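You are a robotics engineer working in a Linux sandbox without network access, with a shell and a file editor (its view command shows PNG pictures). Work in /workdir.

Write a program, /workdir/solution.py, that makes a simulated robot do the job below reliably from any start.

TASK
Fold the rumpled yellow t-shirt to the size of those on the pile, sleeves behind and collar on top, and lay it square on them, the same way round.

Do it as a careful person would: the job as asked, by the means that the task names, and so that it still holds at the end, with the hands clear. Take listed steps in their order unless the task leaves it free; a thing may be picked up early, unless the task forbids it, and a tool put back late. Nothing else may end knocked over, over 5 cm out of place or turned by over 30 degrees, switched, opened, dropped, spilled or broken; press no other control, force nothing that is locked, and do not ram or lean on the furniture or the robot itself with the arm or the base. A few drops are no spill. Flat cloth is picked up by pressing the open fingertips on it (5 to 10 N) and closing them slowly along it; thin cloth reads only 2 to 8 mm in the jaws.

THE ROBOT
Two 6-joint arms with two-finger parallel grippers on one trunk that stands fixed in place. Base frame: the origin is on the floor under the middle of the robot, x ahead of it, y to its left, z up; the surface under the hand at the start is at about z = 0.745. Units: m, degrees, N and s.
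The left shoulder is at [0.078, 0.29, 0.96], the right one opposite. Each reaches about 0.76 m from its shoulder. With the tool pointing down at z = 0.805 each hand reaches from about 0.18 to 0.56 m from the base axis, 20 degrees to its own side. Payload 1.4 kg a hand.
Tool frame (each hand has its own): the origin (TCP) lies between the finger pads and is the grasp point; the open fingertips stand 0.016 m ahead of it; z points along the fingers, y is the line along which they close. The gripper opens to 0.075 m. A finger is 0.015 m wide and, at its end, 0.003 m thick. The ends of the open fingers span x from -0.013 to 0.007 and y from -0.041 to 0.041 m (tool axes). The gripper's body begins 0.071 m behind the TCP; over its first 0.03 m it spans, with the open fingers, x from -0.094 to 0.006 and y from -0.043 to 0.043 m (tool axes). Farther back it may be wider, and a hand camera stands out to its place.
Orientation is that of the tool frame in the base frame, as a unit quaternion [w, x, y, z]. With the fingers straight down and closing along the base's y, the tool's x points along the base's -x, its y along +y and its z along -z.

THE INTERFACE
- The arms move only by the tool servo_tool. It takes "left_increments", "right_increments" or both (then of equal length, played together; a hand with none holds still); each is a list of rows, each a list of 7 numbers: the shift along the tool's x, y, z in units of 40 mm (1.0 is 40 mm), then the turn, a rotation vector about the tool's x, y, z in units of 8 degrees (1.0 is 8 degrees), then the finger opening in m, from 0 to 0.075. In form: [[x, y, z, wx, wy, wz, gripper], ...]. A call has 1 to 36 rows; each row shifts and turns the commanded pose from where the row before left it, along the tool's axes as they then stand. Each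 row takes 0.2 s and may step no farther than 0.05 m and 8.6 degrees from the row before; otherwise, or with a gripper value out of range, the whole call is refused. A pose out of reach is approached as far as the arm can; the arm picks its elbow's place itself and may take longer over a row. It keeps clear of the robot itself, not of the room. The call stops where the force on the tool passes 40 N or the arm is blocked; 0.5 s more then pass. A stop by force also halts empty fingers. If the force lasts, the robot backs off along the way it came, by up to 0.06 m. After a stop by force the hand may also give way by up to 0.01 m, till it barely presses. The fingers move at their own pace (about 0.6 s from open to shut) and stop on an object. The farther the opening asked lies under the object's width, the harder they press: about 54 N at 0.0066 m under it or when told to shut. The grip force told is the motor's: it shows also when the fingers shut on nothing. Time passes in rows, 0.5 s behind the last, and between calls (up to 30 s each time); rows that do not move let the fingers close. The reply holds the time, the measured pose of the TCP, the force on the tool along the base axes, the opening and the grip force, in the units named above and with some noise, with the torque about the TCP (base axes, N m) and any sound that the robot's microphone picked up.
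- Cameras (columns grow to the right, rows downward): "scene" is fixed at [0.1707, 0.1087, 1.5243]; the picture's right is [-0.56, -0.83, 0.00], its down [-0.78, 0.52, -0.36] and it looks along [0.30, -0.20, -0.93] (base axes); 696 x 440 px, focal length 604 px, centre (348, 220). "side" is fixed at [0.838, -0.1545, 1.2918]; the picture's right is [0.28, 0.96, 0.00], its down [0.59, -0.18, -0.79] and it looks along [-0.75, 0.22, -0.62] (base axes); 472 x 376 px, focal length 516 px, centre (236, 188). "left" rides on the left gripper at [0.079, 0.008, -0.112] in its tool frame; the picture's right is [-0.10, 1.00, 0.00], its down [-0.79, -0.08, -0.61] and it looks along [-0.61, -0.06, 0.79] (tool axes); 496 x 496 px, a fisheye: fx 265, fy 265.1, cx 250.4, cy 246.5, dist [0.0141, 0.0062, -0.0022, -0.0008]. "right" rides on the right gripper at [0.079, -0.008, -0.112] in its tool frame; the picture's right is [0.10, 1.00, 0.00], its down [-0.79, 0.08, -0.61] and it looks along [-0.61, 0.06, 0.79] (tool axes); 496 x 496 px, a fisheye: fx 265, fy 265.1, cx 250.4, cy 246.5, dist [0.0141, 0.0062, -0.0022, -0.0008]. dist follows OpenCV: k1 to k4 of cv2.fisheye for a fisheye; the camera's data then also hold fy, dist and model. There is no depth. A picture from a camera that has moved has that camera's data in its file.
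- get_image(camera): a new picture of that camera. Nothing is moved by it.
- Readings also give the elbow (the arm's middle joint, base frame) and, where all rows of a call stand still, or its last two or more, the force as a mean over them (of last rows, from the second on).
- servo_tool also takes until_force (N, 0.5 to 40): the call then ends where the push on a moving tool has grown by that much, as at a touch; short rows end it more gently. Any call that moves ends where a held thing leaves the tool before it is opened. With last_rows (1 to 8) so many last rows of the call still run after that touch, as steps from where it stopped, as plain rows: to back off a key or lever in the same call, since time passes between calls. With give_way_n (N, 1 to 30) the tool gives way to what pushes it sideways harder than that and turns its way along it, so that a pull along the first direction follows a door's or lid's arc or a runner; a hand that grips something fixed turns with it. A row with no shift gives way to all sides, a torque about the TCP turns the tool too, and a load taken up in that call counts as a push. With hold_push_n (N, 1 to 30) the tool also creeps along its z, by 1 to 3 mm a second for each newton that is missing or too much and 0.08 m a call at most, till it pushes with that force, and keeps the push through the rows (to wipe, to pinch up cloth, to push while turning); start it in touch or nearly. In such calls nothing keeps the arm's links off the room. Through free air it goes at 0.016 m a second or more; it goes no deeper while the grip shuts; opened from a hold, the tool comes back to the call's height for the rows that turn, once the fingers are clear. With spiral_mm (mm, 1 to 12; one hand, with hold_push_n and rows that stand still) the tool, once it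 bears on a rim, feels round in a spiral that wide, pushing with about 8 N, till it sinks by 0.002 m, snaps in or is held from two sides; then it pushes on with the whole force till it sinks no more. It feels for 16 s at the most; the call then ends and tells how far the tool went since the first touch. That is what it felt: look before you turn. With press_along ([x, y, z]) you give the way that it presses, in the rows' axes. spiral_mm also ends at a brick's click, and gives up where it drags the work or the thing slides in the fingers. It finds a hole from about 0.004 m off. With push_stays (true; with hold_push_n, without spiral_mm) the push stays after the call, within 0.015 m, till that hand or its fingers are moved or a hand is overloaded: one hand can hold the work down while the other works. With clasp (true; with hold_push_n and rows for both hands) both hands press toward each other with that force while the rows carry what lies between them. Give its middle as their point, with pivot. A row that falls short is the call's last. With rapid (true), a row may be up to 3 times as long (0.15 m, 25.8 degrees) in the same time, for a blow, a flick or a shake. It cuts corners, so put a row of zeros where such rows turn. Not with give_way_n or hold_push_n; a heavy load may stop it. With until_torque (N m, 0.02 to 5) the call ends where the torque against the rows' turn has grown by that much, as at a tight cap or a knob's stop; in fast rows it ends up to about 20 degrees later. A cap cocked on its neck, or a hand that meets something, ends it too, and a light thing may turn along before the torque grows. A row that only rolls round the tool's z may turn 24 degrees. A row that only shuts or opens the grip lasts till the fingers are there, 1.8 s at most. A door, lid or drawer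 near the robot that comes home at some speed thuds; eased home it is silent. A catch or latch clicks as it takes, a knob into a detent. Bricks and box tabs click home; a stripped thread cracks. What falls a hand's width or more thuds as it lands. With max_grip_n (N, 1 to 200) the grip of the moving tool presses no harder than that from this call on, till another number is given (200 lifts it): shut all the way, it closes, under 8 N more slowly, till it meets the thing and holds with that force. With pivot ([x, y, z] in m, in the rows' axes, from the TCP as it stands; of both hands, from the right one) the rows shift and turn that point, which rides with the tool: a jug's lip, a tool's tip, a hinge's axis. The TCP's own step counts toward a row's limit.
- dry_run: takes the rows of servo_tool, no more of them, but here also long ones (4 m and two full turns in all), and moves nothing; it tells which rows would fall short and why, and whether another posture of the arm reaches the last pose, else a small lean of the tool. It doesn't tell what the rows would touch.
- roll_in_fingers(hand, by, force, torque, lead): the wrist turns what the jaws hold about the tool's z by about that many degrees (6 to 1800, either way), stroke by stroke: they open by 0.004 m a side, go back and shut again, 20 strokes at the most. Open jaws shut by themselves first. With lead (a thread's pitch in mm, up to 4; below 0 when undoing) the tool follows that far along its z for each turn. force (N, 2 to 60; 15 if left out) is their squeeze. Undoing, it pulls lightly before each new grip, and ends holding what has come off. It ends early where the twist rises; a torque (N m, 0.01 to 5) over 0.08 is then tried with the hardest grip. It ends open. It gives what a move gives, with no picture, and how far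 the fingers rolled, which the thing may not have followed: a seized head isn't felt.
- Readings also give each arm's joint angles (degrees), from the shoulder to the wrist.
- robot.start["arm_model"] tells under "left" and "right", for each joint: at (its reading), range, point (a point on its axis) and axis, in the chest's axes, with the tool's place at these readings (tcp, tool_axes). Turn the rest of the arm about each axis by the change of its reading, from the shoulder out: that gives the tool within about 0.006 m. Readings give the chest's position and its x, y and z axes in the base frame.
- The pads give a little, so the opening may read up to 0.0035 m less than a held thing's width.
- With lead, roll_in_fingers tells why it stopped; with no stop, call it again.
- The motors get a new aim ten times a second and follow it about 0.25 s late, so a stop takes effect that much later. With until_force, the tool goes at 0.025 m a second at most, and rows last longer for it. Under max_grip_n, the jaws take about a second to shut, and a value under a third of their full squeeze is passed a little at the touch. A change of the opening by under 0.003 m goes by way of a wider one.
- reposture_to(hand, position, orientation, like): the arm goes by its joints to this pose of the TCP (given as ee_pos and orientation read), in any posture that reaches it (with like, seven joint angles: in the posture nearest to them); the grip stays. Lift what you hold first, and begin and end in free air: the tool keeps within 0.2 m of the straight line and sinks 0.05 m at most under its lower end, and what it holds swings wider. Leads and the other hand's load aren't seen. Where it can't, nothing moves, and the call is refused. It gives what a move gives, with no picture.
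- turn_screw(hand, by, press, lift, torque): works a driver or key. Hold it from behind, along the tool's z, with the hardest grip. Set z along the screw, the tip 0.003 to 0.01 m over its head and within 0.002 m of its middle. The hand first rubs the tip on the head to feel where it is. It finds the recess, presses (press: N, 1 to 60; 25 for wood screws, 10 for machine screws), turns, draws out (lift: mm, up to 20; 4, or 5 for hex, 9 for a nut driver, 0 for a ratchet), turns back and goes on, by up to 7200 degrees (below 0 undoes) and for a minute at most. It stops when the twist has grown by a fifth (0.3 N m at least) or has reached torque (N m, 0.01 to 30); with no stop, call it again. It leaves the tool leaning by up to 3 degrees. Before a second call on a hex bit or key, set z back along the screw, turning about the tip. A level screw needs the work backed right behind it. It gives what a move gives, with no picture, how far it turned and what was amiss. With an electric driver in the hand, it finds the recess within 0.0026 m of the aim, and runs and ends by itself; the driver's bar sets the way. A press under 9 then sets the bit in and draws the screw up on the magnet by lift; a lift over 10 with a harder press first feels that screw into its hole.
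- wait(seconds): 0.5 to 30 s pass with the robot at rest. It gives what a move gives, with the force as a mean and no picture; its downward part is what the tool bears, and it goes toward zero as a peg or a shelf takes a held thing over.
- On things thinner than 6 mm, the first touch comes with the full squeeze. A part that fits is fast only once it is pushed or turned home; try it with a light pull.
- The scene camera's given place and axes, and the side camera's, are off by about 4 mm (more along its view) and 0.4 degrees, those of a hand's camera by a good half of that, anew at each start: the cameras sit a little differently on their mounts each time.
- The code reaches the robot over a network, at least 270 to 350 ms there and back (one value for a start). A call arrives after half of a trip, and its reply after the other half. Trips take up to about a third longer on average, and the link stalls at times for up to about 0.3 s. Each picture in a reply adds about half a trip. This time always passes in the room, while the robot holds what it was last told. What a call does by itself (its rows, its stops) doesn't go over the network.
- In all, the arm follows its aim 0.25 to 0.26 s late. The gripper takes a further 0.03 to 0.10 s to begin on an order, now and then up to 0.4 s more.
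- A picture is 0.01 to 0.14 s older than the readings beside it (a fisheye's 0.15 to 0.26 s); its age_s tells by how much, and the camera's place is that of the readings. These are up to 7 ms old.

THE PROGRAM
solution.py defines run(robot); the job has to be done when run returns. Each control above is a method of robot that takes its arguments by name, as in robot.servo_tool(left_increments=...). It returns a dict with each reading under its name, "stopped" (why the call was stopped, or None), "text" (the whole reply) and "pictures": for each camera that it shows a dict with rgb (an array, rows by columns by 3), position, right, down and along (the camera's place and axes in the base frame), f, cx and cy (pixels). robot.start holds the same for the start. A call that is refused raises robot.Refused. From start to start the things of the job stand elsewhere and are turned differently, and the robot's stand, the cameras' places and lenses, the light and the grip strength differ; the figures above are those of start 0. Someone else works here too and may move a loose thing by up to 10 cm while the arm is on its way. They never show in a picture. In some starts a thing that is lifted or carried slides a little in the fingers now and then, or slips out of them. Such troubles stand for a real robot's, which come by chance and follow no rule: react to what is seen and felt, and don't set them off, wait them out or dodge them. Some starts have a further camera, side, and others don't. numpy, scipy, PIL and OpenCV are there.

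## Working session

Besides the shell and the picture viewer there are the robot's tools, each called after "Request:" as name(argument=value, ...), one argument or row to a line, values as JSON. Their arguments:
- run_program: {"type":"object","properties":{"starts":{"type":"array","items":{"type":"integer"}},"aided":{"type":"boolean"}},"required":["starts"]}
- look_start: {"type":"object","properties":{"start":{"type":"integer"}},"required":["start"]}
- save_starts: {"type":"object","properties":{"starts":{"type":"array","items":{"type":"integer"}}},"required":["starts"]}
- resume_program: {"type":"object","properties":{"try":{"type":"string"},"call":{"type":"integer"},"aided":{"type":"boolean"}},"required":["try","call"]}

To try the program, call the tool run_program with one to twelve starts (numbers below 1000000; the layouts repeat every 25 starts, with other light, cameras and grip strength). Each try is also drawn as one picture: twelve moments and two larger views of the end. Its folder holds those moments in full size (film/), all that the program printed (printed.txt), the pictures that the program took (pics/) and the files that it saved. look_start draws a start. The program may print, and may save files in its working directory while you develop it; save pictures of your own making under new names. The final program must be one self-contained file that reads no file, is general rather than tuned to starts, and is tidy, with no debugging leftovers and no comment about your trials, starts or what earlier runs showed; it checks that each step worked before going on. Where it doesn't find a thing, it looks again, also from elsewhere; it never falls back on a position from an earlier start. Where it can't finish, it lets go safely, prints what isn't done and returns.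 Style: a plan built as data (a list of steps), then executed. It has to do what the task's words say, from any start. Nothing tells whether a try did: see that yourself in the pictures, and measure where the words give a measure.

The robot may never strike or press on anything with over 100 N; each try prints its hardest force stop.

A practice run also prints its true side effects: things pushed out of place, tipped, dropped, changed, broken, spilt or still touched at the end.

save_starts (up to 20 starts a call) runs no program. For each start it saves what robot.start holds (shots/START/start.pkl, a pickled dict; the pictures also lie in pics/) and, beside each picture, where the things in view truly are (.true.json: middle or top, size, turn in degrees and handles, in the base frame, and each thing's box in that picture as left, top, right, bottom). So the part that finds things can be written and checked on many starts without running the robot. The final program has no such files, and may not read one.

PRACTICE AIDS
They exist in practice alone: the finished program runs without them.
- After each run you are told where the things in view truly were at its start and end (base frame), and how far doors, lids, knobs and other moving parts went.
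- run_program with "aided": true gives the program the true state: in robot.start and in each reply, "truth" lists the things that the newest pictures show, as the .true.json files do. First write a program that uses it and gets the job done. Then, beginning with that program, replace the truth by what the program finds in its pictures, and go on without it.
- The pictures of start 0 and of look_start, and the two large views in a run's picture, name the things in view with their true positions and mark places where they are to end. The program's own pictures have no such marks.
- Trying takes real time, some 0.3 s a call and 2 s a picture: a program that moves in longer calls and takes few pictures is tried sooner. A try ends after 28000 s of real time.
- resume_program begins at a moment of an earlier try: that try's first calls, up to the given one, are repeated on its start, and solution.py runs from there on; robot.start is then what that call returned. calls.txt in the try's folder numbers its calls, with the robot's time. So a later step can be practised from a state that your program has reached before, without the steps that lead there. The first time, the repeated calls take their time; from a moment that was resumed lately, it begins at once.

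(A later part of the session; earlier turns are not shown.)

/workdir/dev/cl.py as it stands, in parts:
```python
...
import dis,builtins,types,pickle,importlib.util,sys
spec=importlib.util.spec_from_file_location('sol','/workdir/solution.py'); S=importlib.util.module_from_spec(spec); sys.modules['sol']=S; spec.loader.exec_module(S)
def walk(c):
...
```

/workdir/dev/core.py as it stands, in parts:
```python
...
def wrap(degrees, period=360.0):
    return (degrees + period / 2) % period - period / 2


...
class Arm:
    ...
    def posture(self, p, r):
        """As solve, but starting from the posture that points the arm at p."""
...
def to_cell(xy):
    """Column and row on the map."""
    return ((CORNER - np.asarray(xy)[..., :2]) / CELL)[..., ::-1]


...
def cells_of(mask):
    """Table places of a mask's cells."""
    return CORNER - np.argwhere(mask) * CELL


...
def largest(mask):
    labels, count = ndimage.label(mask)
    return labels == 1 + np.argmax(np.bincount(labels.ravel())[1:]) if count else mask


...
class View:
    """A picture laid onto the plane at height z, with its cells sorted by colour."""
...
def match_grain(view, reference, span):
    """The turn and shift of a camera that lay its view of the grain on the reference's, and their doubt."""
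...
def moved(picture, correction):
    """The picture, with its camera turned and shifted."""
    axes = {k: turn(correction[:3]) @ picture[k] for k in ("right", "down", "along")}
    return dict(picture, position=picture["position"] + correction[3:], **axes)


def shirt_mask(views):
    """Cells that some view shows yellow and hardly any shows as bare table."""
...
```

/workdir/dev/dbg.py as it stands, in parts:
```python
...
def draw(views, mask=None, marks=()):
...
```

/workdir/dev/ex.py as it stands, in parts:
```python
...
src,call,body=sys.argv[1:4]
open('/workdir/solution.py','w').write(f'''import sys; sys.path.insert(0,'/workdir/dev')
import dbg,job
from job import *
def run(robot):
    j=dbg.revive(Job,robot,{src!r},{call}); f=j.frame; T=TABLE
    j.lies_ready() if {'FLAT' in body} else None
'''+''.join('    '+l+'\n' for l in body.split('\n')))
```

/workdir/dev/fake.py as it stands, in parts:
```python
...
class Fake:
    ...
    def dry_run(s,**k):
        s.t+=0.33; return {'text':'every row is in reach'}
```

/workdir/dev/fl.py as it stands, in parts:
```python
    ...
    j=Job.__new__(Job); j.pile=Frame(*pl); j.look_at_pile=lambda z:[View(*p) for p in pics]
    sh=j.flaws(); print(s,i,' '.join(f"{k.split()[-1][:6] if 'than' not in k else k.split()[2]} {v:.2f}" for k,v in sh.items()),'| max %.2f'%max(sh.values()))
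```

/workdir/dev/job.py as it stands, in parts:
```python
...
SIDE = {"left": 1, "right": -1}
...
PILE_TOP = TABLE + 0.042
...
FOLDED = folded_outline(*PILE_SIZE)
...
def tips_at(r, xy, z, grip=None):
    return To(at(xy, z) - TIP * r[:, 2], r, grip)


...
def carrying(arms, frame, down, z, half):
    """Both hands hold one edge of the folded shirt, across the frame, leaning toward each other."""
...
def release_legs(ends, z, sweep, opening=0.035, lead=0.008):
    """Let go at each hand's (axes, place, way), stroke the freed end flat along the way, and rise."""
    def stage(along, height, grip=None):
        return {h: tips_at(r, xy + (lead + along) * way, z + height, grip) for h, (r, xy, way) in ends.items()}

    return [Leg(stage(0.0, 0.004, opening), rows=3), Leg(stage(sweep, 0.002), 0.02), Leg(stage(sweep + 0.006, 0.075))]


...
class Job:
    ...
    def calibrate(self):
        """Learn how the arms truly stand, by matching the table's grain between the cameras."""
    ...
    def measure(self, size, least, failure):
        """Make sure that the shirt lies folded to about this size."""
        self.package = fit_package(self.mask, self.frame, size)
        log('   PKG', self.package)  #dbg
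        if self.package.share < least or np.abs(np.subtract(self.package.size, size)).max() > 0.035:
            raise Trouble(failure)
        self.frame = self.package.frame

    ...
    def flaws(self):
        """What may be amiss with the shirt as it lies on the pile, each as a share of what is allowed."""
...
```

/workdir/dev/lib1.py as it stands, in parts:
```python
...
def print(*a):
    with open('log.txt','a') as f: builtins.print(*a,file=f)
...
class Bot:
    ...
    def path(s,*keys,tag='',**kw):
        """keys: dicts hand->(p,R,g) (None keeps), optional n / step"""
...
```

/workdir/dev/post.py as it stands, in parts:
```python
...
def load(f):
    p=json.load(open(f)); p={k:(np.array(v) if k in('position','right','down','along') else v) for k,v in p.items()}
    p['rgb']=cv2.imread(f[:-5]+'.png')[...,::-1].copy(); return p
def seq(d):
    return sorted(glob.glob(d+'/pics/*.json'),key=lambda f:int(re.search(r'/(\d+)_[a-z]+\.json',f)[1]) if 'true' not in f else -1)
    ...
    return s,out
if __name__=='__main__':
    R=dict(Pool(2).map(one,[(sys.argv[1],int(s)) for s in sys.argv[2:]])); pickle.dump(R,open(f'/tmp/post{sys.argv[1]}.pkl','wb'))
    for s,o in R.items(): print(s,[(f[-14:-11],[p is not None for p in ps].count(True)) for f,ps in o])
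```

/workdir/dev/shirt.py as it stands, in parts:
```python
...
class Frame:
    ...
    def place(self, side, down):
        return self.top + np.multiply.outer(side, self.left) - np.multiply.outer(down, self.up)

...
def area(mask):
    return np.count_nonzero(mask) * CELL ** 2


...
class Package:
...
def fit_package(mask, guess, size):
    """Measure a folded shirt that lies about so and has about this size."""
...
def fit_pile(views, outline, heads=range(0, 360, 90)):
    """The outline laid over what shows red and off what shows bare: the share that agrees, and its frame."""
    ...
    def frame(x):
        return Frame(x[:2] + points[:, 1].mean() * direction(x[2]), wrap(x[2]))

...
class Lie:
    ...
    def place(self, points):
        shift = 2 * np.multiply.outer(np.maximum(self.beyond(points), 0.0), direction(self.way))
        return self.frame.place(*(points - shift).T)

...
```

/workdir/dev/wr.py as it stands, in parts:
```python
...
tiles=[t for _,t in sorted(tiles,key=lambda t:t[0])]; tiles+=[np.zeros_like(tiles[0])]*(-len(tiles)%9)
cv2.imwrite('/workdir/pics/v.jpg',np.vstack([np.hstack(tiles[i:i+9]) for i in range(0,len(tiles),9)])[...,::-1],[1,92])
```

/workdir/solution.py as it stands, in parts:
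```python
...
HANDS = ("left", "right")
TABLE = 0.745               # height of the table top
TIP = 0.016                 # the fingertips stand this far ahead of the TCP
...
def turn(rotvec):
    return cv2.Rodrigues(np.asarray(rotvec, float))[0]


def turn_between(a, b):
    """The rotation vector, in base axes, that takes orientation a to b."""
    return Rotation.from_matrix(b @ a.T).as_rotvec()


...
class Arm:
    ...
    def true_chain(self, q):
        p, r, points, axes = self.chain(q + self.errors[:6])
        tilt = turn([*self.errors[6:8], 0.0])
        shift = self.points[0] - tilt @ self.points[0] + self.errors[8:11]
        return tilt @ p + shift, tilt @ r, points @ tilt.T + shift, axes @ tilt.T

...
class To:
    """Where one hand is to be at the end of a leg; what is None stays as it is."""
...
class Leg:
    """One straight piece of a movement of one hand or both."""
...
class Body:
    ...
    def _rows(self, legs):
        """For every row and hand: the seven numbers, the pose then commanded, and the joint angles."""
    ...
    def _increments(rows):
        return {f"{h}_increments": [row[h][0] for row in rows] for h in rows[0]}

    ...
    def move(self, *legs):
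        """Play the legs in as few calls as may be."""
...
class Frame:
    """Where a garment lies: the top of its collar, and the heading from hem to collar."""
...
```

```bash
cd /workdir/dev; cat > post2.py <<'E'
import sys,pickle
from job import *
import dbg; dbg.ST['verbose']=False
R=pickle.load(open(f'/tmp/post{sys.argv[1]}.pkl','rb')); tiles=[]
for s,o in R.items():
    for (f0,p0),(f1,p1) in zip(o[1::2],o[2::2]):
        share,pile=fit_pile([View(p,PILE_TOP-0.007) for p in p0],FOLDED)
        j=Job.__new__(Job); j.pile=pile; j.look_at_pile=lambda z:[View(p,z) for p in p1]
        sh=j.flaws(); last=f1==o[-1][0]; k=j.package
        ps,pd=pile.measure(cells_of(j.mask)); side,down=k.frame.measure(cells_of(j.mask))
        print(s,f1[-14:-11],'LAST' if last else '    ',' '.join(f"{kk.split()[-1][:6] if 'than' not in kk else kk.split()[2]} {v:.2f}" for kk,v in sh.items()),'| max %.2f'%max(sh.values()),f"fit {k.size[0]:.3f} {k.size[1]:.3f} ext {np.ptp(side):.3f} {np.ptp(down):.3f} jut {k.jut:.3f} turn {wrap(k.frame.head-pile.head):+.1f} edges L{ps.max()-0.0945:+.3f} R{-ps.min()-0.0945:+.3f} T{-pd.min()-0.001:+.3f} B{pd.max()-0.228:+.3f}")
        im=dbg.draw(j.views); cv2.polylines(im,[np.round(to_cell(pile.place(*FOLDED.T))).astype(np.int32)],True,(0,255,255),1)
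        c=to_cell(pile.place(0,0.113)).astype(int); im=np.pad(im,((80,80),(80,80),(0,0)))[c[1]:c[1]+160,c[0]:c[0]+160]
        im=cv2.resize(im,(320,320),interpolation=cv2.INTER_CUBIC); cv2.putText(im,f"{s} {'LAST' if last else f1[-14:-11]} {max(sh.values()):.2f}",(3,18),0,0.6,(0,255,0),2); tiles.append((not last,s,im))
tiles=[t[2] for t in sorted(tiles,key=lambda t:t[:2])]; tiles+=[np.zeros_like(tiles[0])]*(-len(tiles)%6)
cv2.imwrite('/workdir/pics/v.jpg',np.vstack([np.hstack(tiles[i:i+6]) for i in range(0,len(tiles),6)])[...,::-1],[1,92])
E
python3 post2.py 035
```

```text
12 185      square 0.67 smooth 0.58 smaller 1.13 larger 0.41 out 0.59 edges 0.92 middle 0.51 | max 1.13 fit 0.166 0.230 ext 0.177 0.238 jut 0.009 turn -1.4 edges L+0.002 R-0.015 T-0.007 B+0.018
13 466 LAST square 0.96 smooth 0.82 smaller 1.47 larger 0.35 out 0.75 edges 0.89 middle 0.21 | max 1.47 fit 0.160 0.229 ext 0.175 0.236 jut 0.011 turn +1.3 edges L+0.003 R-0.018 T+0.006 B+0.001
14 222      square 0.57 smooth 1.03 smaller -0.43 larger 1.09 out 0.66 edges 0.57 middle 0.40 | max 1.09 fit 0.202 0.234 ext 0.219 0.237 jut 0.010 turn -3.0 edges L+0.016 R+0.015 T+0.003 B+0.006
14 352 LAST square 0.59 smooth 0.50 smaller -0.07 larger 0.39 out 0.26 edges 0.36 middle 0.78 | max 0.78 fit 0.187 0.237 ext 0.194 0.238 jut 0.004 turn -1.2 edges L+0.010 R-0.005 T+0.000 B+0.009
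15 190      square 0.66 smooth 0.42 smaller 1.21 larger 0.19 out 0.60 edges 0.60 middle 0.65 | max 1.21 fit 0.164 0.221 ext 0.174 0.232 jut 0.009 turn -0.3 edges L+0.001 R-0.015 T-0.002 B+0.005
15 424 LAST square 0.70 smooth 0.78 smaller 0.39 larger 0.49 out 0.33 edges 0.75 middle 0.37 | max 0.78 fit 0.195 0.219 ext 0.201 0.228 jut 0.005 turn -1.4 edges L+0.003 R+0.009 T-0.011 B+0.011
16 430      square 0.57 smooth 0.61 smaller 0.48 larger 0.25 out 0.71 edges 0.86 middle 0.50 | max 0.86 fit 0.177 0.230 ext 0.191 0.234 jut 0.011 turn -6.5 edges L+0.012 R+0.004 T-0.002 B+0.009
16 631 LAST square 0.83 smooth 0.73 smaller 0.34 larger 0.41 out 1.04 edges 0.78 middle 0.11 | max 1.04 fit 0.182 0.220 ext 0.198 0.225 jut 0.016 turn -1.0 edges L+0.020 R-0.009 T-0.018 B+0.011
17 416 LAST square 0.74 smooth 0.55 smaller 0.22 larger 0.23 out 0.58 edges 0.73 middle 0.52 | max 0.74 fit 0.182 0.222 ext 0.193 0.227 jut 0.009 turn +1.0 edges L+0.013 R-0.010 T-0.010 B+0.010
18 438      square 2.12 smooth 1.57 smaller 0.09 larger 0.75 out 1.04 edges 0.57 middle 1.24 | max 2.12 fit 0.187 0.224 ext 0.208 0.232 jut 0.016 turn -2.1 edges L-0.005 R+0.025 T+0.006 B+0.001
18 572      square 1.15 smooth 1.21 smaller 1.54 larger 0.19 out 1.31 edges 1.27 middle 0.23 | max 1.54 fit 0.170 0.198 ext 0.188 0.232 jut 0.020 turn +5.6 edges L+0.007 R-0.005 T-0.012 B+0.006
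18 743 LAST square 0.74 smooth 0.97 smaller 0.21 larger 0.34 out 0.45 edges 0.66 middle 0.35 | max 0.97 fit 0.182 0.231 ext 0.195 0.236 jut 0.007 turn +2.1 edges L+0.014 R-0.008 T-0.006 B+0.016
19 267 LAST square 0.64 smooth 0.49 smaller 0.61 larger 0.15 out 0.36 edges 0.74 middle 0.55 | max 0.74 fit 0.175 0.222 ext 0.182 0.231 jut 0.005 turn -0.8 edges L-0.000 R-0.006 T-0.016 B+0.016
21 151      square 1.07 smooth 1.07 smaller 1.55 larger 0.74 out 1.11 edges 0.68 middle 0.61 | max 1.55 fit 0.158 0.231 ext 0.181 0.248 jut 0.017 turn +0.0 edges L-0.002 R-0.006 T+0.004 B+0.016
21 334      square 1.83 smooth 1.44 smaller 1.62 larger 0.52 out 2.23 edges 1.41 middle 0.33 | max 2.23 fit 0.157 0.200 ext 0.202 0.238 jut 0.033 turn +6.9 edges L-0.004 R+0.003 T+0.002 B+0.017
21 458      square 1.17 smooth 1.15 smaller 0.36 larger 0.49 out 0.82 edges 0.36 middle 0.29 | max 1.17 fit 0.180 0.228 ext 0.195 0.241 jut 0.012 turn +2.1 edges L-0.002 R+0.005 T+0.005 B+0.011
21 615 LAST square 0.79 smooth 1.32 smaller 0.44 larger 0.60 out 0.53 edges 0.68 middle 0.63 | max 1.32 fit 0.178 0.230 ext 0.186 0.244 jut 0.008 turn +2.6 edges L-0.001 R-0.003 T+0.000 B+0.020
```

View /workdir/pics/v.jpg

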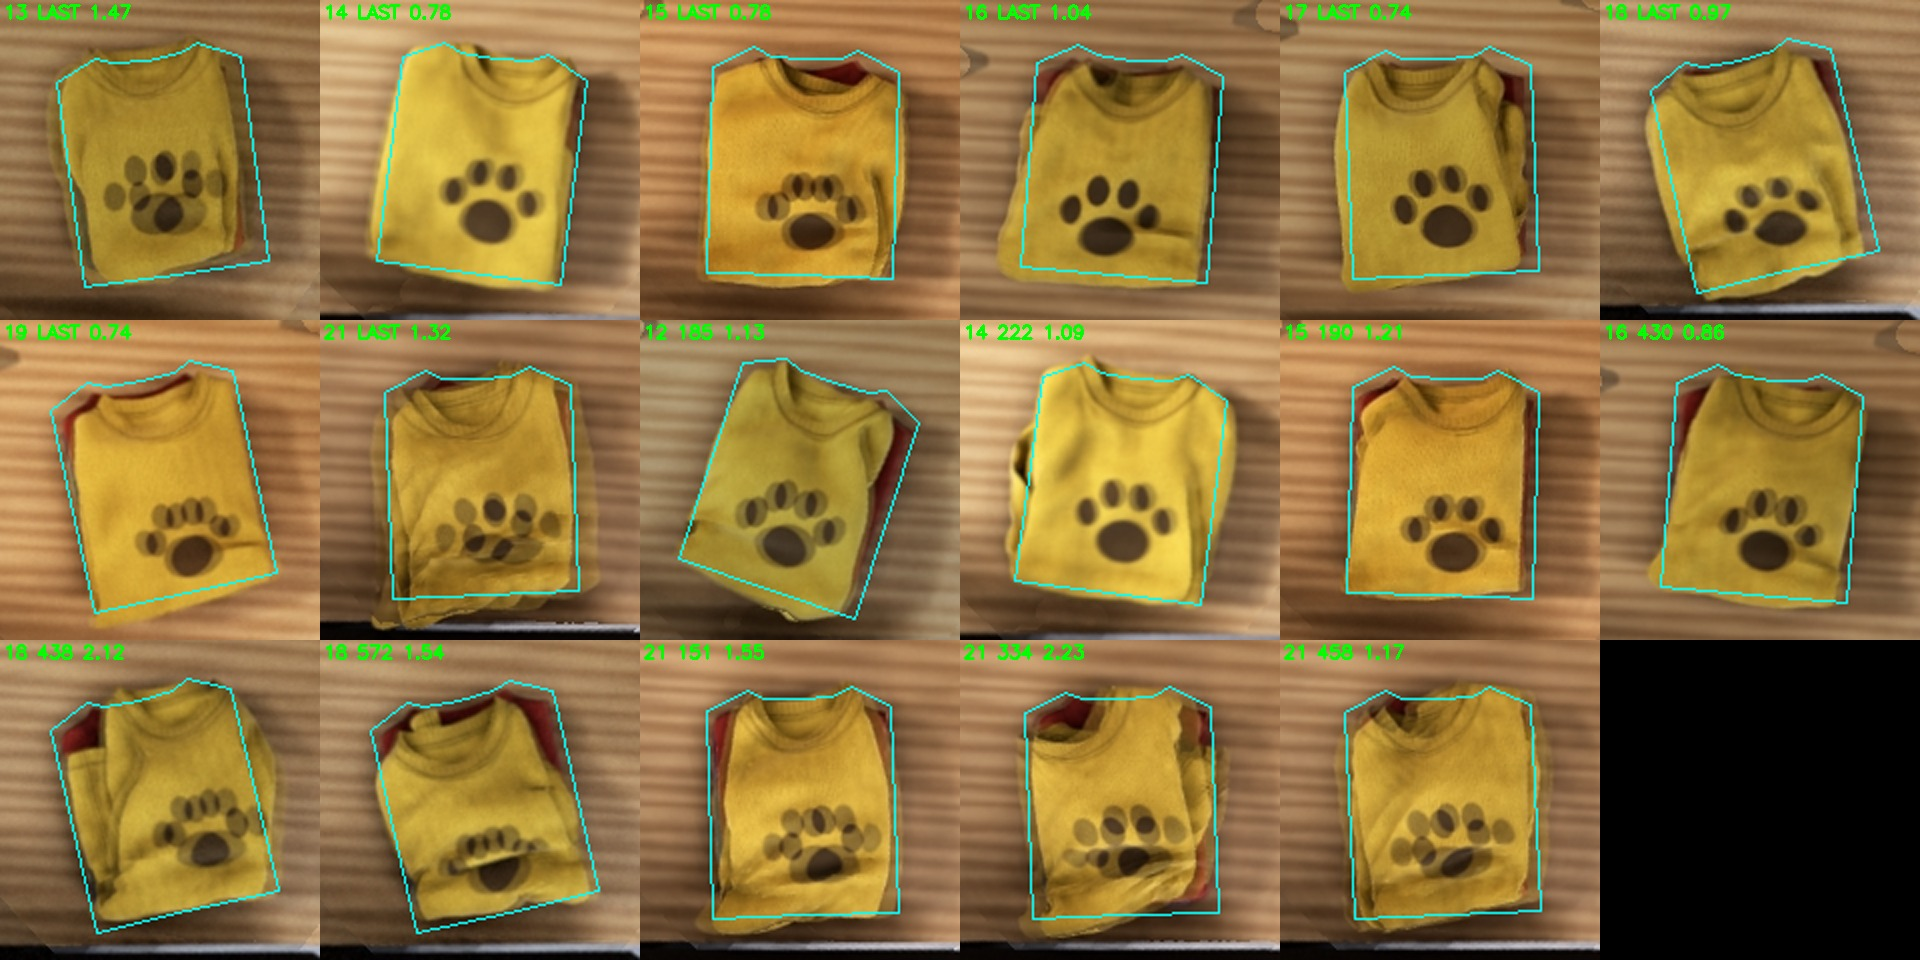

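```bash
cd /workdir/runs; sed -n 122,146p 035_start21/calls.txt | tr '\n' ';'; echo; sed -n 236,240p 035_start19/calls.txt| tr '\n' ';'; echo; sed -n 222,238p 035_start19/calls.txt| tr '\n' ';'; echo; cat ../dev/fake.py; grep -h "TXT" 03[12]_*/log.txt 0[12]*/log.txt | cut -c1-220 | sed -E 's/[0-9]+(\.[0-9]+)?/N/g' | sort | uniq -c | sort -rn | head -20; grep -h " dry " 03[12]_*/log.txt | grep -v " ok" | cut -c1-330 | head -5; ls ../shots
```

```text
122 289.5 s servo_tool;123 293.0 s servo_tool;124 293.4 s get_image;125 297.7 s servo_tool;126 298.1 s get_image;127 300.6 s servo_tool;128 301.0 s dry_run;129 304.5 s servo_tool;130 311.0 s servo_tool;131 313.2 s servo_tool;132 315.8 s servo_tool;133 318.2 s servo_tool;134 320.1 s servo_tool;135 320.4 s get_image;136 321.0 s get_image;137 322.1 s get_image;138 324.4 s servo_tool;139 324.8 s dry_run;140 339.2 s servo_tool;141 346.3 s servo_tool;142 348.4 s servo_tool;143 351.3 s servo_tool;144 351.7 s get_image;145 352.4 s get_image;146 353.3 s get_image;
236 576.0 s servo_tool;237 576.3 s get_image;238 579.6 s servo_tool;
222 538.5 s get_image;223 542.4 s servo_tool;224 542.8 s get_image;225 547.0 s servo_tool;226 547.2 s get_image;227 550.1 s servo_tool;228 550.6 s dry_run;229 555.0 s servo_tool;230 557.8 s servo_tool;231 562.1 s servo_tool;232 566.0 s servo_tool;233 568.0 s servo_tool;234 571.7 s servo_tool;235 572.0 s get_image;236 576.0 s servo_tool;237 576.3 s get_image;238 579.6 s servo_tool;
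"""kinematic stand-in for the robot: checks rows and reach offline"""
import pickle,numpy as np
from core import *
import core
class Refused(Exception): pass
class Fake:
    Refused=Refused
    def __init__(s,st=0):
        s.start=pickle.load(open(f'/workdir/shots/{st}/start.pkl','rb')); s.state=dict(s.start); s.t=0
        s.arms={h:Arm(h,s.start) for h in HANDS}
        for a in s.arms.values(): a.low-=a.MARGIN; a.high+=a.MARGIN
        s.trace=[]
    def servo_tool(s,rapid=False,**k):
        n=0;txt=''
        tr={}
        for h in HANDS:
            rows=k.get(h+'_increments')
            if not rows: continue
            assert 1<=len(rows)<=36; n=len(rows); a=s.arms[h]; p,R=a.command; tr[h]=[]
            for r in rows:
                assert np.linalg.norm(r[:3])*0.04<=0.05*(3 if rapid else 1) and np.linalg.norm(r[3:6])*8<=8.6*(3 if rapid else 1) and 0<=r[6]<=0.075
                p=p+R@np.array(r[:3])*0.04; R=R@turn(np.radians(np.array(r[3:6])*8))
                q0=a.goal; a.goal=a.solve(p,R,a.goal,60); pp,RR=a.chain(a.goal)[:2]
                if np.linalg.norm(pp-p)>0.002 or np.linalg.norm(turn_between(R,RR))>0.02: txt+=f'{h} out of reach {p}\n'
                if np.abs(a.goal-q0).max()>0.5 and not rapid: print('  fast joint',h,np.degrees(a.goal-q0).round())
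                tr[h].append(a.goal)
            a.command=(p,R); x,y,z,w=Rotation.from_matrix(R).as_quat(); q=np.degrees(a.goal)
            s.state.update({h+'_ee_pos':list(p),h+'_orientation':[w,x,y,z],h+'_joint angles':[q[0],q[1],0,*q[2:]],h+'_gripper_width':max(rows[-1][6],0.004)})
        for i in range(n): s.trace.append({h:(tr[h][i] if h in tr else s.arms[h].goal) for h in HANDS})
        s.t+=0.2*n+0.85; s.state.update(time_s=round(s.t,1),text=txt,stopped=None)
        return s.state
    def get_image(s,camera):
        s.t+=0.45
        return {'pictures':{camera:s.start['pictures'].get(camera)}}
    def dry_run(s,**k):
        s.t+=0.33; return {'text':'every row is in reach'}
     14    TXT ['left hand out of reach, approached as far as the arm can: row N (row N: the arm would meet the other arm; short by N m and N degrees)']
     11    TXT ['stopped in row N (left hand): the force on the tool passed its limit at N N (the readings are from after the stop); the commanded pose is now the measured one']
     10    TXT ['stopped in row N (right hand): the held thing left the tool; the commanded pose is now the measured one']
      8    TXT ['right hand out of reach, approached as far as the arm can: row N (row N: the arm would meet the other arm; short by N m and N degrees)']
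      6    TXT ['stopped in row N (right hand): the force on the tool passed its limit at N N (the readings are from after the stop); the commanded pose is now the measured one']
      6    TXT ["stopped in row N (right hand): the arm was blocked (arm near the robot's body); the commanded pose is now the measured one"]
      5    TXT ["right hand out of reach, approached as far as the arm can: row N (row N: the arm would meet the robot's body; short by N m and N degrees)"]
      4    TXT ['stopped in row N (left hand): the held thing left the tool; the commanded pose is now the measured one']
      4    TXT ["right hand out of reach, approached as far as the arm can: row N (row N: the arm would meet the robot's body; short by N m and N degrees)", "stopped in row N (right hand): the arm was blocked (arm near the
      2    TXT ['left hand out of reach, approached as far as the arm can: row N (row N: the arm is stretched; short by N m and N degrees)']
      1    TXT ['stopped in row N (left hand): the arm was blocked (arm near the other arm); the commanded pose is now the measured one']
      1    TXT ['left hand out of reach, approached as far as the arm can: row N (row N: the arm would meet the other arm; short by N m and N degrees)', 'right hand out of reach, approached as far as the arm can: row N (row
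      1    TXT ['left hand out of reach, approached as far as the arm can: row N (row N: the arm would meet the other arm; short by N m and N degrees)', 'right hand out of reach, approached as far as the arm can: row N (ro
      1    TXT ['left hand out of reach, approached as far as the arm can: row N (row N: the arm would meet the other arm; short by N m and N degrees)', 'right hand out of reach, approached as far as the arm can: row N (
      1    TXT ['left hand out of reach, approached as far as the arm can: row N (row N: the arm would meet the other arm; short by N m and N degrees)', 'right hand out of reach, approached as far as the arm can: row N 
      1    TXT ['left hand out of reach, approached as far as the arm can: row N (row N: joint N at its end (N is at the shoulder); short by N m and N degrees)']
      1    TXT ["left hand out of reach, approached as far as the arm can: row N (row N: the arm can't take that pose from this posture; short by N m and N degrees)"]
#84 dry 16 left hand would fall short: row 12, 13 (row 12: the arm would meet the robot's body; short by 0.008 m and 0.0 degrees; another posture of the arm reaches the last pose)
#73 dry 16 left hand would fall short: row 6, 7 (row 6: the arm would meet the other arm; short by 0.019 m and 1.0 degrees; another posture of the arm reaches the last pose) / right hand would fall short: row 6, 7 (row 6: the arm would meet the other arm; short by 0.011 m and 1.0 degrees; another posture of the arm reaches the l
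#74 dry 16 right hand would fall short: row 6, 7 (row 6: the arm would meet the other arm; short by 0.009 m and 1.0 degrees; another posture of the arm reaches the last pose)
#75 dry 16 left hand would fall short: row 6, 7 (row 6: the arm would meet the other arm; short by 0.031 m and 1.0 degrees; another posture of the arm reaches the last pose) / right hand would fall short: row 6, 7 (row 6: the arm would meet the other arm; short by 0.011 m and 2.0 degrees; another posture of the arm reaches the l
#49 dry 20 left hand would fall short: row 6, 7, 8, 9, 10, 11, 12, 13, 14, 15, 16, 17, 18, 19, 20 (row 6: joint 6 at its end (1 is at the shoulder); short by 0.034 m and 15.0 degrees; no clear posture reaches the last pose from here)
0
1
10
11
2
25
26
27
28
29
3
30
31
32
33
34
35
36
4
5
50
51
52
53
54
55
56
57
6
7
8
9
```

Request:
save_starts(
  starts=[18,21],
)

```text
shots/18: start.pkl, pics/000_scene.true.json, pics/000_right.true.json, pics/000_left.true.json, pics/000_side.true.json
shots/21: start.pkl, pics/000_scene.true.json, pics/000_right.true.json, pics/000_left.true.json, pics/000_side.true.json
```

```bash
cd /workdir/dev; python3 - <<'E'
import pickle
from job import *
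import dbg; dbg.ST['verbose']=False
R=pickle.load(open('/tmp/post035.pkl','rb')); P={}
for s in (12,14,18,21):
    share,pile=fit_pile([View(p,PILE_TOP-0.007) for p in R[s][0][1]],FOLDED); P[s]=(pile.top.round(3).tolist(),round(float(pile.head),1))
print(P)
open('/workdir/solution.py','w').write(f'''import sys; sys.path.insert(0,'/workdir/dev')
import dbg,job
from job import *
P={P!r}
def run(robot):
    j=Job(robot); half=0.068; length=0.216; last=0.092+length/2
    j.calibrate()
    g=Frame(np.array(P[21][0]),P[21][1])
    j.move(Leg(carrying(j.arms,Frame(g.top+[0.03,0.2],g.head),0.0,1.06,half),0.08),Leg(carrying(j.arms,g,0.0,1.02,half),0.08),Leg({{h:To(grip=0.04) for h in HANDS}},rows=2))
    for s,(top,head) in P.items():
        pile=Frame(np.array(top),head); g=Frame(pile.place(0.006,0.0),head)
        for name,yaw,tilt,hands in [('base',0,0,HANDS),('yaw-20',-20,0,HANDS[:1]),('yaw+20',20,0,HANDS[:1]),('tiltL12',0,12,HANDS[:1]),('tilt12',0,12,HANDS),('tilt24',0,24,HANDS)]:
            def over(down,z):
                o=carrying(j.arms,g,down,z,half)
                for h in hands:
                    tip=o[h].p+TIP*o[h].r[:,2]; r=turn([0,np.radians(tilt),0])@turn([0,0,np.radians(yaw)])@o[h].r; o[h]=tips_at(r,tip[:2],tip[2])
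                return o
            end=over(last,PILE_TOP+0.02)
            legs=[Leg(over(0.015,PILE_TOP+0.2),0.05),Leg(over(last-0.03,PILE_TOP+0.052),0.04),Leg(end,0.02),*release_legs({{h:(end[h].r,g.place(sg*half,last),-g.up) for h,sg in SIDE.items()}},PILE_TOP+0.022,0.015,0.04,0.012)]
            rows=j.body._rows(legs); miss={{h:round(float(np.degrees(np.linalg.norm(turn_between(j.arms[h].true_chain(rows[-3][h][2])[1],end[h].r))))) for h in HANDS}}
            print(s,name,len(rows),miss,robot.dry_run(**j.body._increments(rows[:36]))['text'][:330].replace('\\n',' / '))
''')
E
```

```text
{12: ([0.438, -0.315], -18.6), 14: ([0.436, -0.311], -7.3), 18: ([0.423, -0.246], 12.9), 21: ([0.425, -0.26], 2.2)}
```

Request:
run_program(
  starts=[21],
  aided=true,
)

```text
start 21: the program ran to its end; ended at 39 s after 39 calls; force stops 0; side effects: none; picture: runs/037_start21/film.png
truly, at the start (base frame, m): small yellow t-shirt middle [0.385, 0.145, 0.779], its own corners (two of the hem, then the upper outer ends) [[0.317, 0.145, 0.747], [0.374, 0.146, 0.746], [0.415, 0.051, 0.746], [0.327, 0.227, 0.751]], the middle of its top edge [0.477, 0.139, 0.746], 21% lying open; folded red t-shirt middle [0.313, -0.277, 0.776], turned -89.0 degrees; folded blue t-shirt middle [0.311, -0.274, 0.755], turned -91.0 degrees
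truly, at the end (base frame, m): small yellow t-shirt middle [0.385, 0.145, 0.779], its own corners (two of the hem, then the upper outer ends) [[0.317, 0.145, 0.747], [0.374, 0.146, 0.746], [0.415, 0.051, 0.746], [0.327, 0.227, 0.751]], the middle of its top edge [0.477, 0.139, 0.746], 21% lying open; folded red t-shirt middle [0.313, -0.277, 0.776], turned -89.0 degrees; folded blue t-shirt middle [0.311, -0.274, 0.755], turned -91.0 degrees
d would fall short: row 11, 12, 13, 14, 15 (row 11: the arm would meet the robot's body; short by 0.007 m and 0.0 degrees; another posture of the arm reaches the last pose)
18 tilt12 17 {'left': 0, 'right': 0} left hand would fall short: row 11, 12, 13, 14, 15 (row 11: the arm would meet the robot's body; short by 0.007 m and 0.0 degrees; another posture of the arm reaches the last pose)
18 tilt24 18 {'left': 0, 'right': 0} left hand would fall short: row 14, 15, 16, 17, 18 (row 14: the arm would meet the robot's body; short by 0.004 m and 0.0 degrees; another posture of the arm reaches the last pose)
21 base 16 {'left': 0, 'right': 2} left hand would fall short: row 10, 11, 12, 13, 14 (row 10: the arm would meet the robot's body; short by 0.003 m and 0.0 degrees; another posture of the arm reaches the last pose) / right hand would fall short: row 14 (row 14: the arm would meet the robot's body; short by 0.006 m and 1.0 degrees; another posture of the arm reache
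21 yaw-20 18 {'left': 0, 'right': 2} left hand would fall short: row 14, 15, 16, 17, 18 (row 14: the arm would meet the robot's body; short by 0.004 m and 0.0 degrees; another posture of the arm reaches the last pose) / right hand would fall short: row 16 (row 16: the arm would meet the robot's body; short by 0.007 m and 1.0 degrees; another posture of the arm reache
21 yaw+20 17 {'left': 0, 'right': 2} left hand would fall short: row 11, 12, 13, 14, 15 (row 11: the arm would meet the robot's body; short by 0.01 m and 1.0 degrees; another posture of the arm reaches the last pose) / right hand would fall short: row 15 (row 15: the arm would meet the robot's body; short by 0.007 m and 1.0 degrees; another posture of the arm reaches
21 tiltL12 17 {'left': 0, 'right': 2} left hand would fall short: row 15 (row 15: the arm would meet the robot's body; short by 0.016 m and 0.0 degrees; another posture of the arm reaches the last pose) / right hand would fall short: row 15 (row 15: the arm would meet the robot's body; short by 0.007 m and 1.0 degrees; another posture of the arm reaches the last pose)
21 tilt12 17 {'left': 0, 'right': 0} left hand would fall short: row 15 (row 15: the arm would meet the robot's body; short by 0.016 m and 0.0 degrees; another posture of the arm reaches the last pose)
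21 tilt24 18 {'left': 0, 'right': 0} left hand would fall short: row 16, 17, 18 (row 16: the arm would meet the robot's body; short by 0.009 m and 0.0 degrees; another posture of the arm reaches the last pose)
```

```bash
cd /workdir; cp final_v7.py solution.py 2>/dev/null || cp dev/final_v7.py solution.py; cat runs/036_start21/printed.txt | cut -c1-330
```

```text
cat: runs/036_start21/printed.txt: No such file or directory
```

```bash
cd /workdir; sed -E 's/another posture of the arm reaches the last pose//g; s/hand would fall short//g; s/the arm would meet//g' runs/037_start21/printed.txt | cut -c1-230; cd dev; python3 - <<'E'
from fake import *
import dbg; dbg.ST['verbose']=False
from job import *
j=Job(Fake(0)); g=Frame(np.array([0.419,-0.26]),2.2)
for down in (0.17,0.2,0.235):
    o=carrying(j.arms,g,down,PILE_TOP+0.02,0.068)
    for h in HANDS:
        a=j.arms[h]; q=a.posture(o[h].p,o[h].r); p,r,pts,ax=a.true_chain(q)
        print(down,h,'tcp',p.round(3),'z',r[:,2].round(2),'x',r[:,0].round(2),'q',np.degrees(q).round(),'\n    joints',pts.round(3).tolist())
E
```

```text
12 base 20 {'left': 0, 'right': 11} every row is in reach
12 yaw-20 20 {'left': 0, 'right': 11} every row is in reach
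12 yaw+20 20 {'left': 0, 'right': 11} every row is in reach
12 tiltL12 20 {'left': 0, 'right': 11} every row is in reach
12 tilt12 18 {'left': 0, 'right': 0} every row is in reach
12 tilt24 19 {'left': 0, 'right': 0} every row is in reach
14 base 17 {'left': 0, 'right': 2} right : row 15 (row 15:  the robot's body; short by 0.009 m and 1.0 degrees; )
14 yaw-20 17 {'left': 0, 'right': 2} right : row 15 (row 15:  the robot's body; short by 0.009 m and 1.0 degrees; )
14 yaw+20 18 {'left': 0, 'right': 2} left : row 16 (row 16:  the robot's body; short by 0.009 m and 0.0 degrees; ) / right : row 16 (row 16:  the robot's body; short by 0.008 m and 1.0 degrees; )
14 tiltL12 17 {'left': 0, 'right': 2} right : row 15 (row 15:  the robot's body; short by 0.009 m and 1.0 degrees; )
14 tilt12 17 {'left': 0, 'right': 0} every row is in reach
14 tilt24 18 {'left': 0, 'right': 0} every row is in reach
18 base 17 {'left': 0, 'right': 4} left : row 10, 11, 12, 13, 14, 15 (row 10:  the robot's body; short by 0.004 m and 0.0 degrees; no clear posture reaches the last pose from here; it does with the tool turned by [-3.0, 12.0, -8.0
18 yaw-20 17 {'left': 0, 'right': 4} left : row 11, 12, 13, 14, 15 (row 11:  the robot's body; short by 0.011 m and 0.0 degrees; no clear posture reaches the last pose from here; it does with the tool turned by [2.0, 13.0, -8.0] d
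18 yaw+20 18 {'left': 0, 'right': 4} left : row 11, 12, 13, 14, 15, 16, 17, 18 (row 11:  the robot's body; short by 0.007 m and 0.0 degrees; no clear posture reaches the last pose from here; it does with the tool turned by [-7.0, 
18 tiltL12 17 {'left': 0, 'right': 4} left : row 11, 12, 13, 14, 15 (row 11:  the robot's body; short by 0.007 m and 0.0 degrees; )
18 tilt12 17 {'left': 0, 'right': 0} left : row 11, 12, 13, 14, 15 (row 11:  the robot's body; short by 0.007 m and 0.0 degrees; )
18 tilt24 18 {'left': 0, 'right': 0} left : row 14, 15, 16, 17, 18 (row 14:  the robot's body; short by 0.004 m and 0.0 degrees; )
21 base 16 {'left': 0, 'right': 2} left : row 10, 11, 12, 13, 14 (row 10:  the robot's body; short by 0.003 m and 0.0 degrees; ) / right : row 14 (row 14:  the robot's body; short by 0.006 m and 1.0 degrees; another posture of the
21 yaw-20 18 {'left': 0, 'right': 2} left : row 14, 15, 16, 17, 18 (row 14:  the robot's body; short by 0.004 m and 0.0 degrees; ) / right : row 16 (row 16:  the robot's body; short by 0.007 m and 1.0 degrees; another posture of t
21 yaw+20 17 {'left': 0, 'right': 2} left : row 11, 12, 13, 14, 15 (row 11:  the robot's body; short by 0.01 m and 1.0 degrees; ) / right : row 15 (row 15:  the robot's body; short by 0.007 m and 1.0 degrees; another posture of th
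21 tiltL12 17 {'left': 0, 'right': 2} left : row 15 (row 15:  the robot's body; short by 0.016 m and 0.0 degrees; ) / right : row 15 (row 15:  the robot's body; short by 0.007 m and 1.0 degrees; )
21 tilt12 17 {'left': 0, 'right': 0} left : row 15 (row 15:  the robot's body; short by 0.016 m and 0.0 degrees; )
21 tilt24 18 {'left': 0, 'right': 0} left : row 16, 17, 18 (row 16:  the robot's body; short by 0.009 m and 0.0 degrees; )
0.17 left tcp [ 0.246 -0.191  0.821] z [ 0.06 -0.48 -0.88] x [-0.11  0.87 -0.48] q [ 68.  47.  77.  28.  83. -13.] 
    joints [[0.06, 0.3, 0.919], [0.067, 0.281, 0.96], [0.139, 0.102, 1.14], [0.227, -0.118, 1.053], [0.253, -0.182, 1.007], [0.242, -0.167, 0.957]]
0.17 right tcp [ 0.251 -0.341  0.822] z [ 0.03  0.4  -0.92] x [-0.04 -0.92 -0.4 ] q [ -20.   -2.  145.   44.   67. -108.] 
    joints [[0.06, -0.3, 0.919], [0.079, -0.307, 0.96], [0.071, -0.304, 1.224], [0.256, -0.37, 1.065], [0.285, -0.38, 0.987], [0.249, -0.353, 0.959]]
0.2 left tcp [ 0.216 -0.192  0.821] z [ 0.06 -0.46 -0.89] x [-0.11  0.88 -0.46] q [ 72.  46.  79.  28.  85. -10.] 
    joints [[0.06, 0.3, 0.919], [0.066, 0.281, 0.96], [0.126, 0.101, 1.144], [0.2, -0.123, 1.055], [0.222, -0.188, 1.007], [0.213, -0.171, 0.958]]
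0.2 right tcp [ 0.221 -0.342  0.822] z [ 0.03  0.4  -0.92] x [-0.04 -0.92 -0.4 ] q [ -23.   -8.  150.   46.   68. -112.] 
    joints [[0.06, -0.3, 0.919], [0.078, -0.308, 0.96], [0.046, -0.294, 1.222], [0.227, -0.372, 1.065], [0.254, -0.384, 0.986], [0.219, -0.354, 0.959]]
0.235 left tcp [ 0.181 -0.194  0.821] z [ 0.06 -0.44 -0.9 ] x [-0.11  0.89 -0.45] q [76. 45. 80. 29. 87. -6.] 
    joints [[0.06, 0.3, 0.919], [0.065, 0.281, 0.96], [0.111, 0.1, 1.147], [0.168, -0.128, 1.056], [0.185, -0.194, 1.007], [0.178, -0.175, 0.958]]
0.235 right tcp [ 0.186 -0.343  0.822] z [ 0.02  0.42 -0.91] x [-0.13 -0.9  -0.41] q [ -30.  -13.  154.   50.   68. -114.] 
    joints [[0.06, -0.3, 0.919], [0.077, -0.31, 0.96], [0.027, -0.281, 1.218], [0.201, -0.38, 1.064], [0.222, -0.392, 0.983], [0.189, -0.358, 0.959]]
```

```bash
cd /workdir/dev; cat > post3.py <<'E'
from post import *
def trip(d):
    fs=[f for f in seq(d) if 'true' not in f]
    return [fs[i:i+3] for i in range(len(fs)-2) if 'scene' in fs[i] and 'left' in fs[i+1] and 'right' in fs[i+2] and '000_' not in fs[i]]
def job1(s):
    d=f'/workdir/runs/035_start{s}'; T=trip(d); out=[]
    grain=View(load(d+'/pics/002_scene.json')).grain(); corr={}
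    areas=[]
    for t in T:
        p=load(t[0]); v=View(p,TABLE+0.018); m=largest(v.yellow); 
        r=cv2.minAreaRect(cells_of(m).astype(np.float32))[1] if m.any() else (1,1); areas.append((area(m),max(r),min(r)))
    for i,t in enumerate(T):
        a,l,w=areas[i]
        if i and 0.03<a<0.052 and l<0.27 and areas[i-1][1]>0.38 and 0.06<areas[i-1][0]<0.09:
            ps=[load(t[0])]
            for f in t[1:]:
                p=load(f); h=f[-8:]
                if h not in corr:
                    fd=match_grain(View(p),grain,8.4)
                    if fd: corr[h]=fd[0]
                if h in corr:
                    p=moved(p,corr[h]); fd=match_grain(View(p),grain,1.4); ps.append(moved(p,fd[0]) if fd else p)
            out.append((s,t[0][-14:-11],ps))
    return out
if __name__=='__main__':
    tiles=[]
    for o in Pool(2).map(job1,[12,13,16,17,18,20,14,15,19,21],1):
        for s,n,ps in o:
            views=[View(p,TABLE+0.018) for p in ps]; m=shirt_mask(views); k=fit_package(m,Frame(np.array([.24,.14]),166.),(0.186,0.2125))
            im=dbg.draw(views,m); c=to_cell(cells_of(m).mean(0)).astype(int); im=cv2.resize(im[c[1]-72:c[1]+72,c[0]-72:c[0]+72],(240,240),interpolation=cv2.INTER_CUBIC)
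            bad=k.size[0]>0.204 or k.jut>0.013
            cv2.putText(im,f"{s}.{n} w{k.size[0]*1000:.0f} j{k.jut*1000:.0f} s{k.share*100:.0f}",(2,14),0,0.5,(255,0,0) if bad else (0,255,0),2); tiles.append(im)
    tiles+=[np.zeros_like(tiles[0])]*(-len(tiles)%8)
    cv2.imwrite('/workdir/pics/v.jpg',np.vstack([np.hstack(tiles[i:i+8]) for i in range(0,len(tiles),8)])[...,::-1],[1,90])
E
cat > post4.py <<'E'
from post3 import *
s=sys.argv[1]; tiles=[]
for t in trip(f'/workdir/runs/035_start{s}'):
    im=View(load(t[0])).rgb[40:360,70:390].copy(); im=cv2.resize(im,(160,160),interpolation=cv2.INTER_AREA); cv2.putText(im,t[0][-14:-11],(2,12),0,0.45,(0,255,0),1); tiles.append(im)
tiles+=[np.zeros_like(tiles[0])]*(-len(tiles)%12)
cv2.imwrite('/workdir/pics/w.jpg',np.vstack([np.hstack(tiles[i:i+12]) for i in range(0,len(tiles),12)])[...,::-1],[1,90])
E
time python3 post4.py 20; time timeout 200 python3 post3.py
```

```text
real	0m4.247s
user	0m3.717s
sys	0m0.614s

real	1m21.799s
user	2m33.050s
sys	0m2.242s
```

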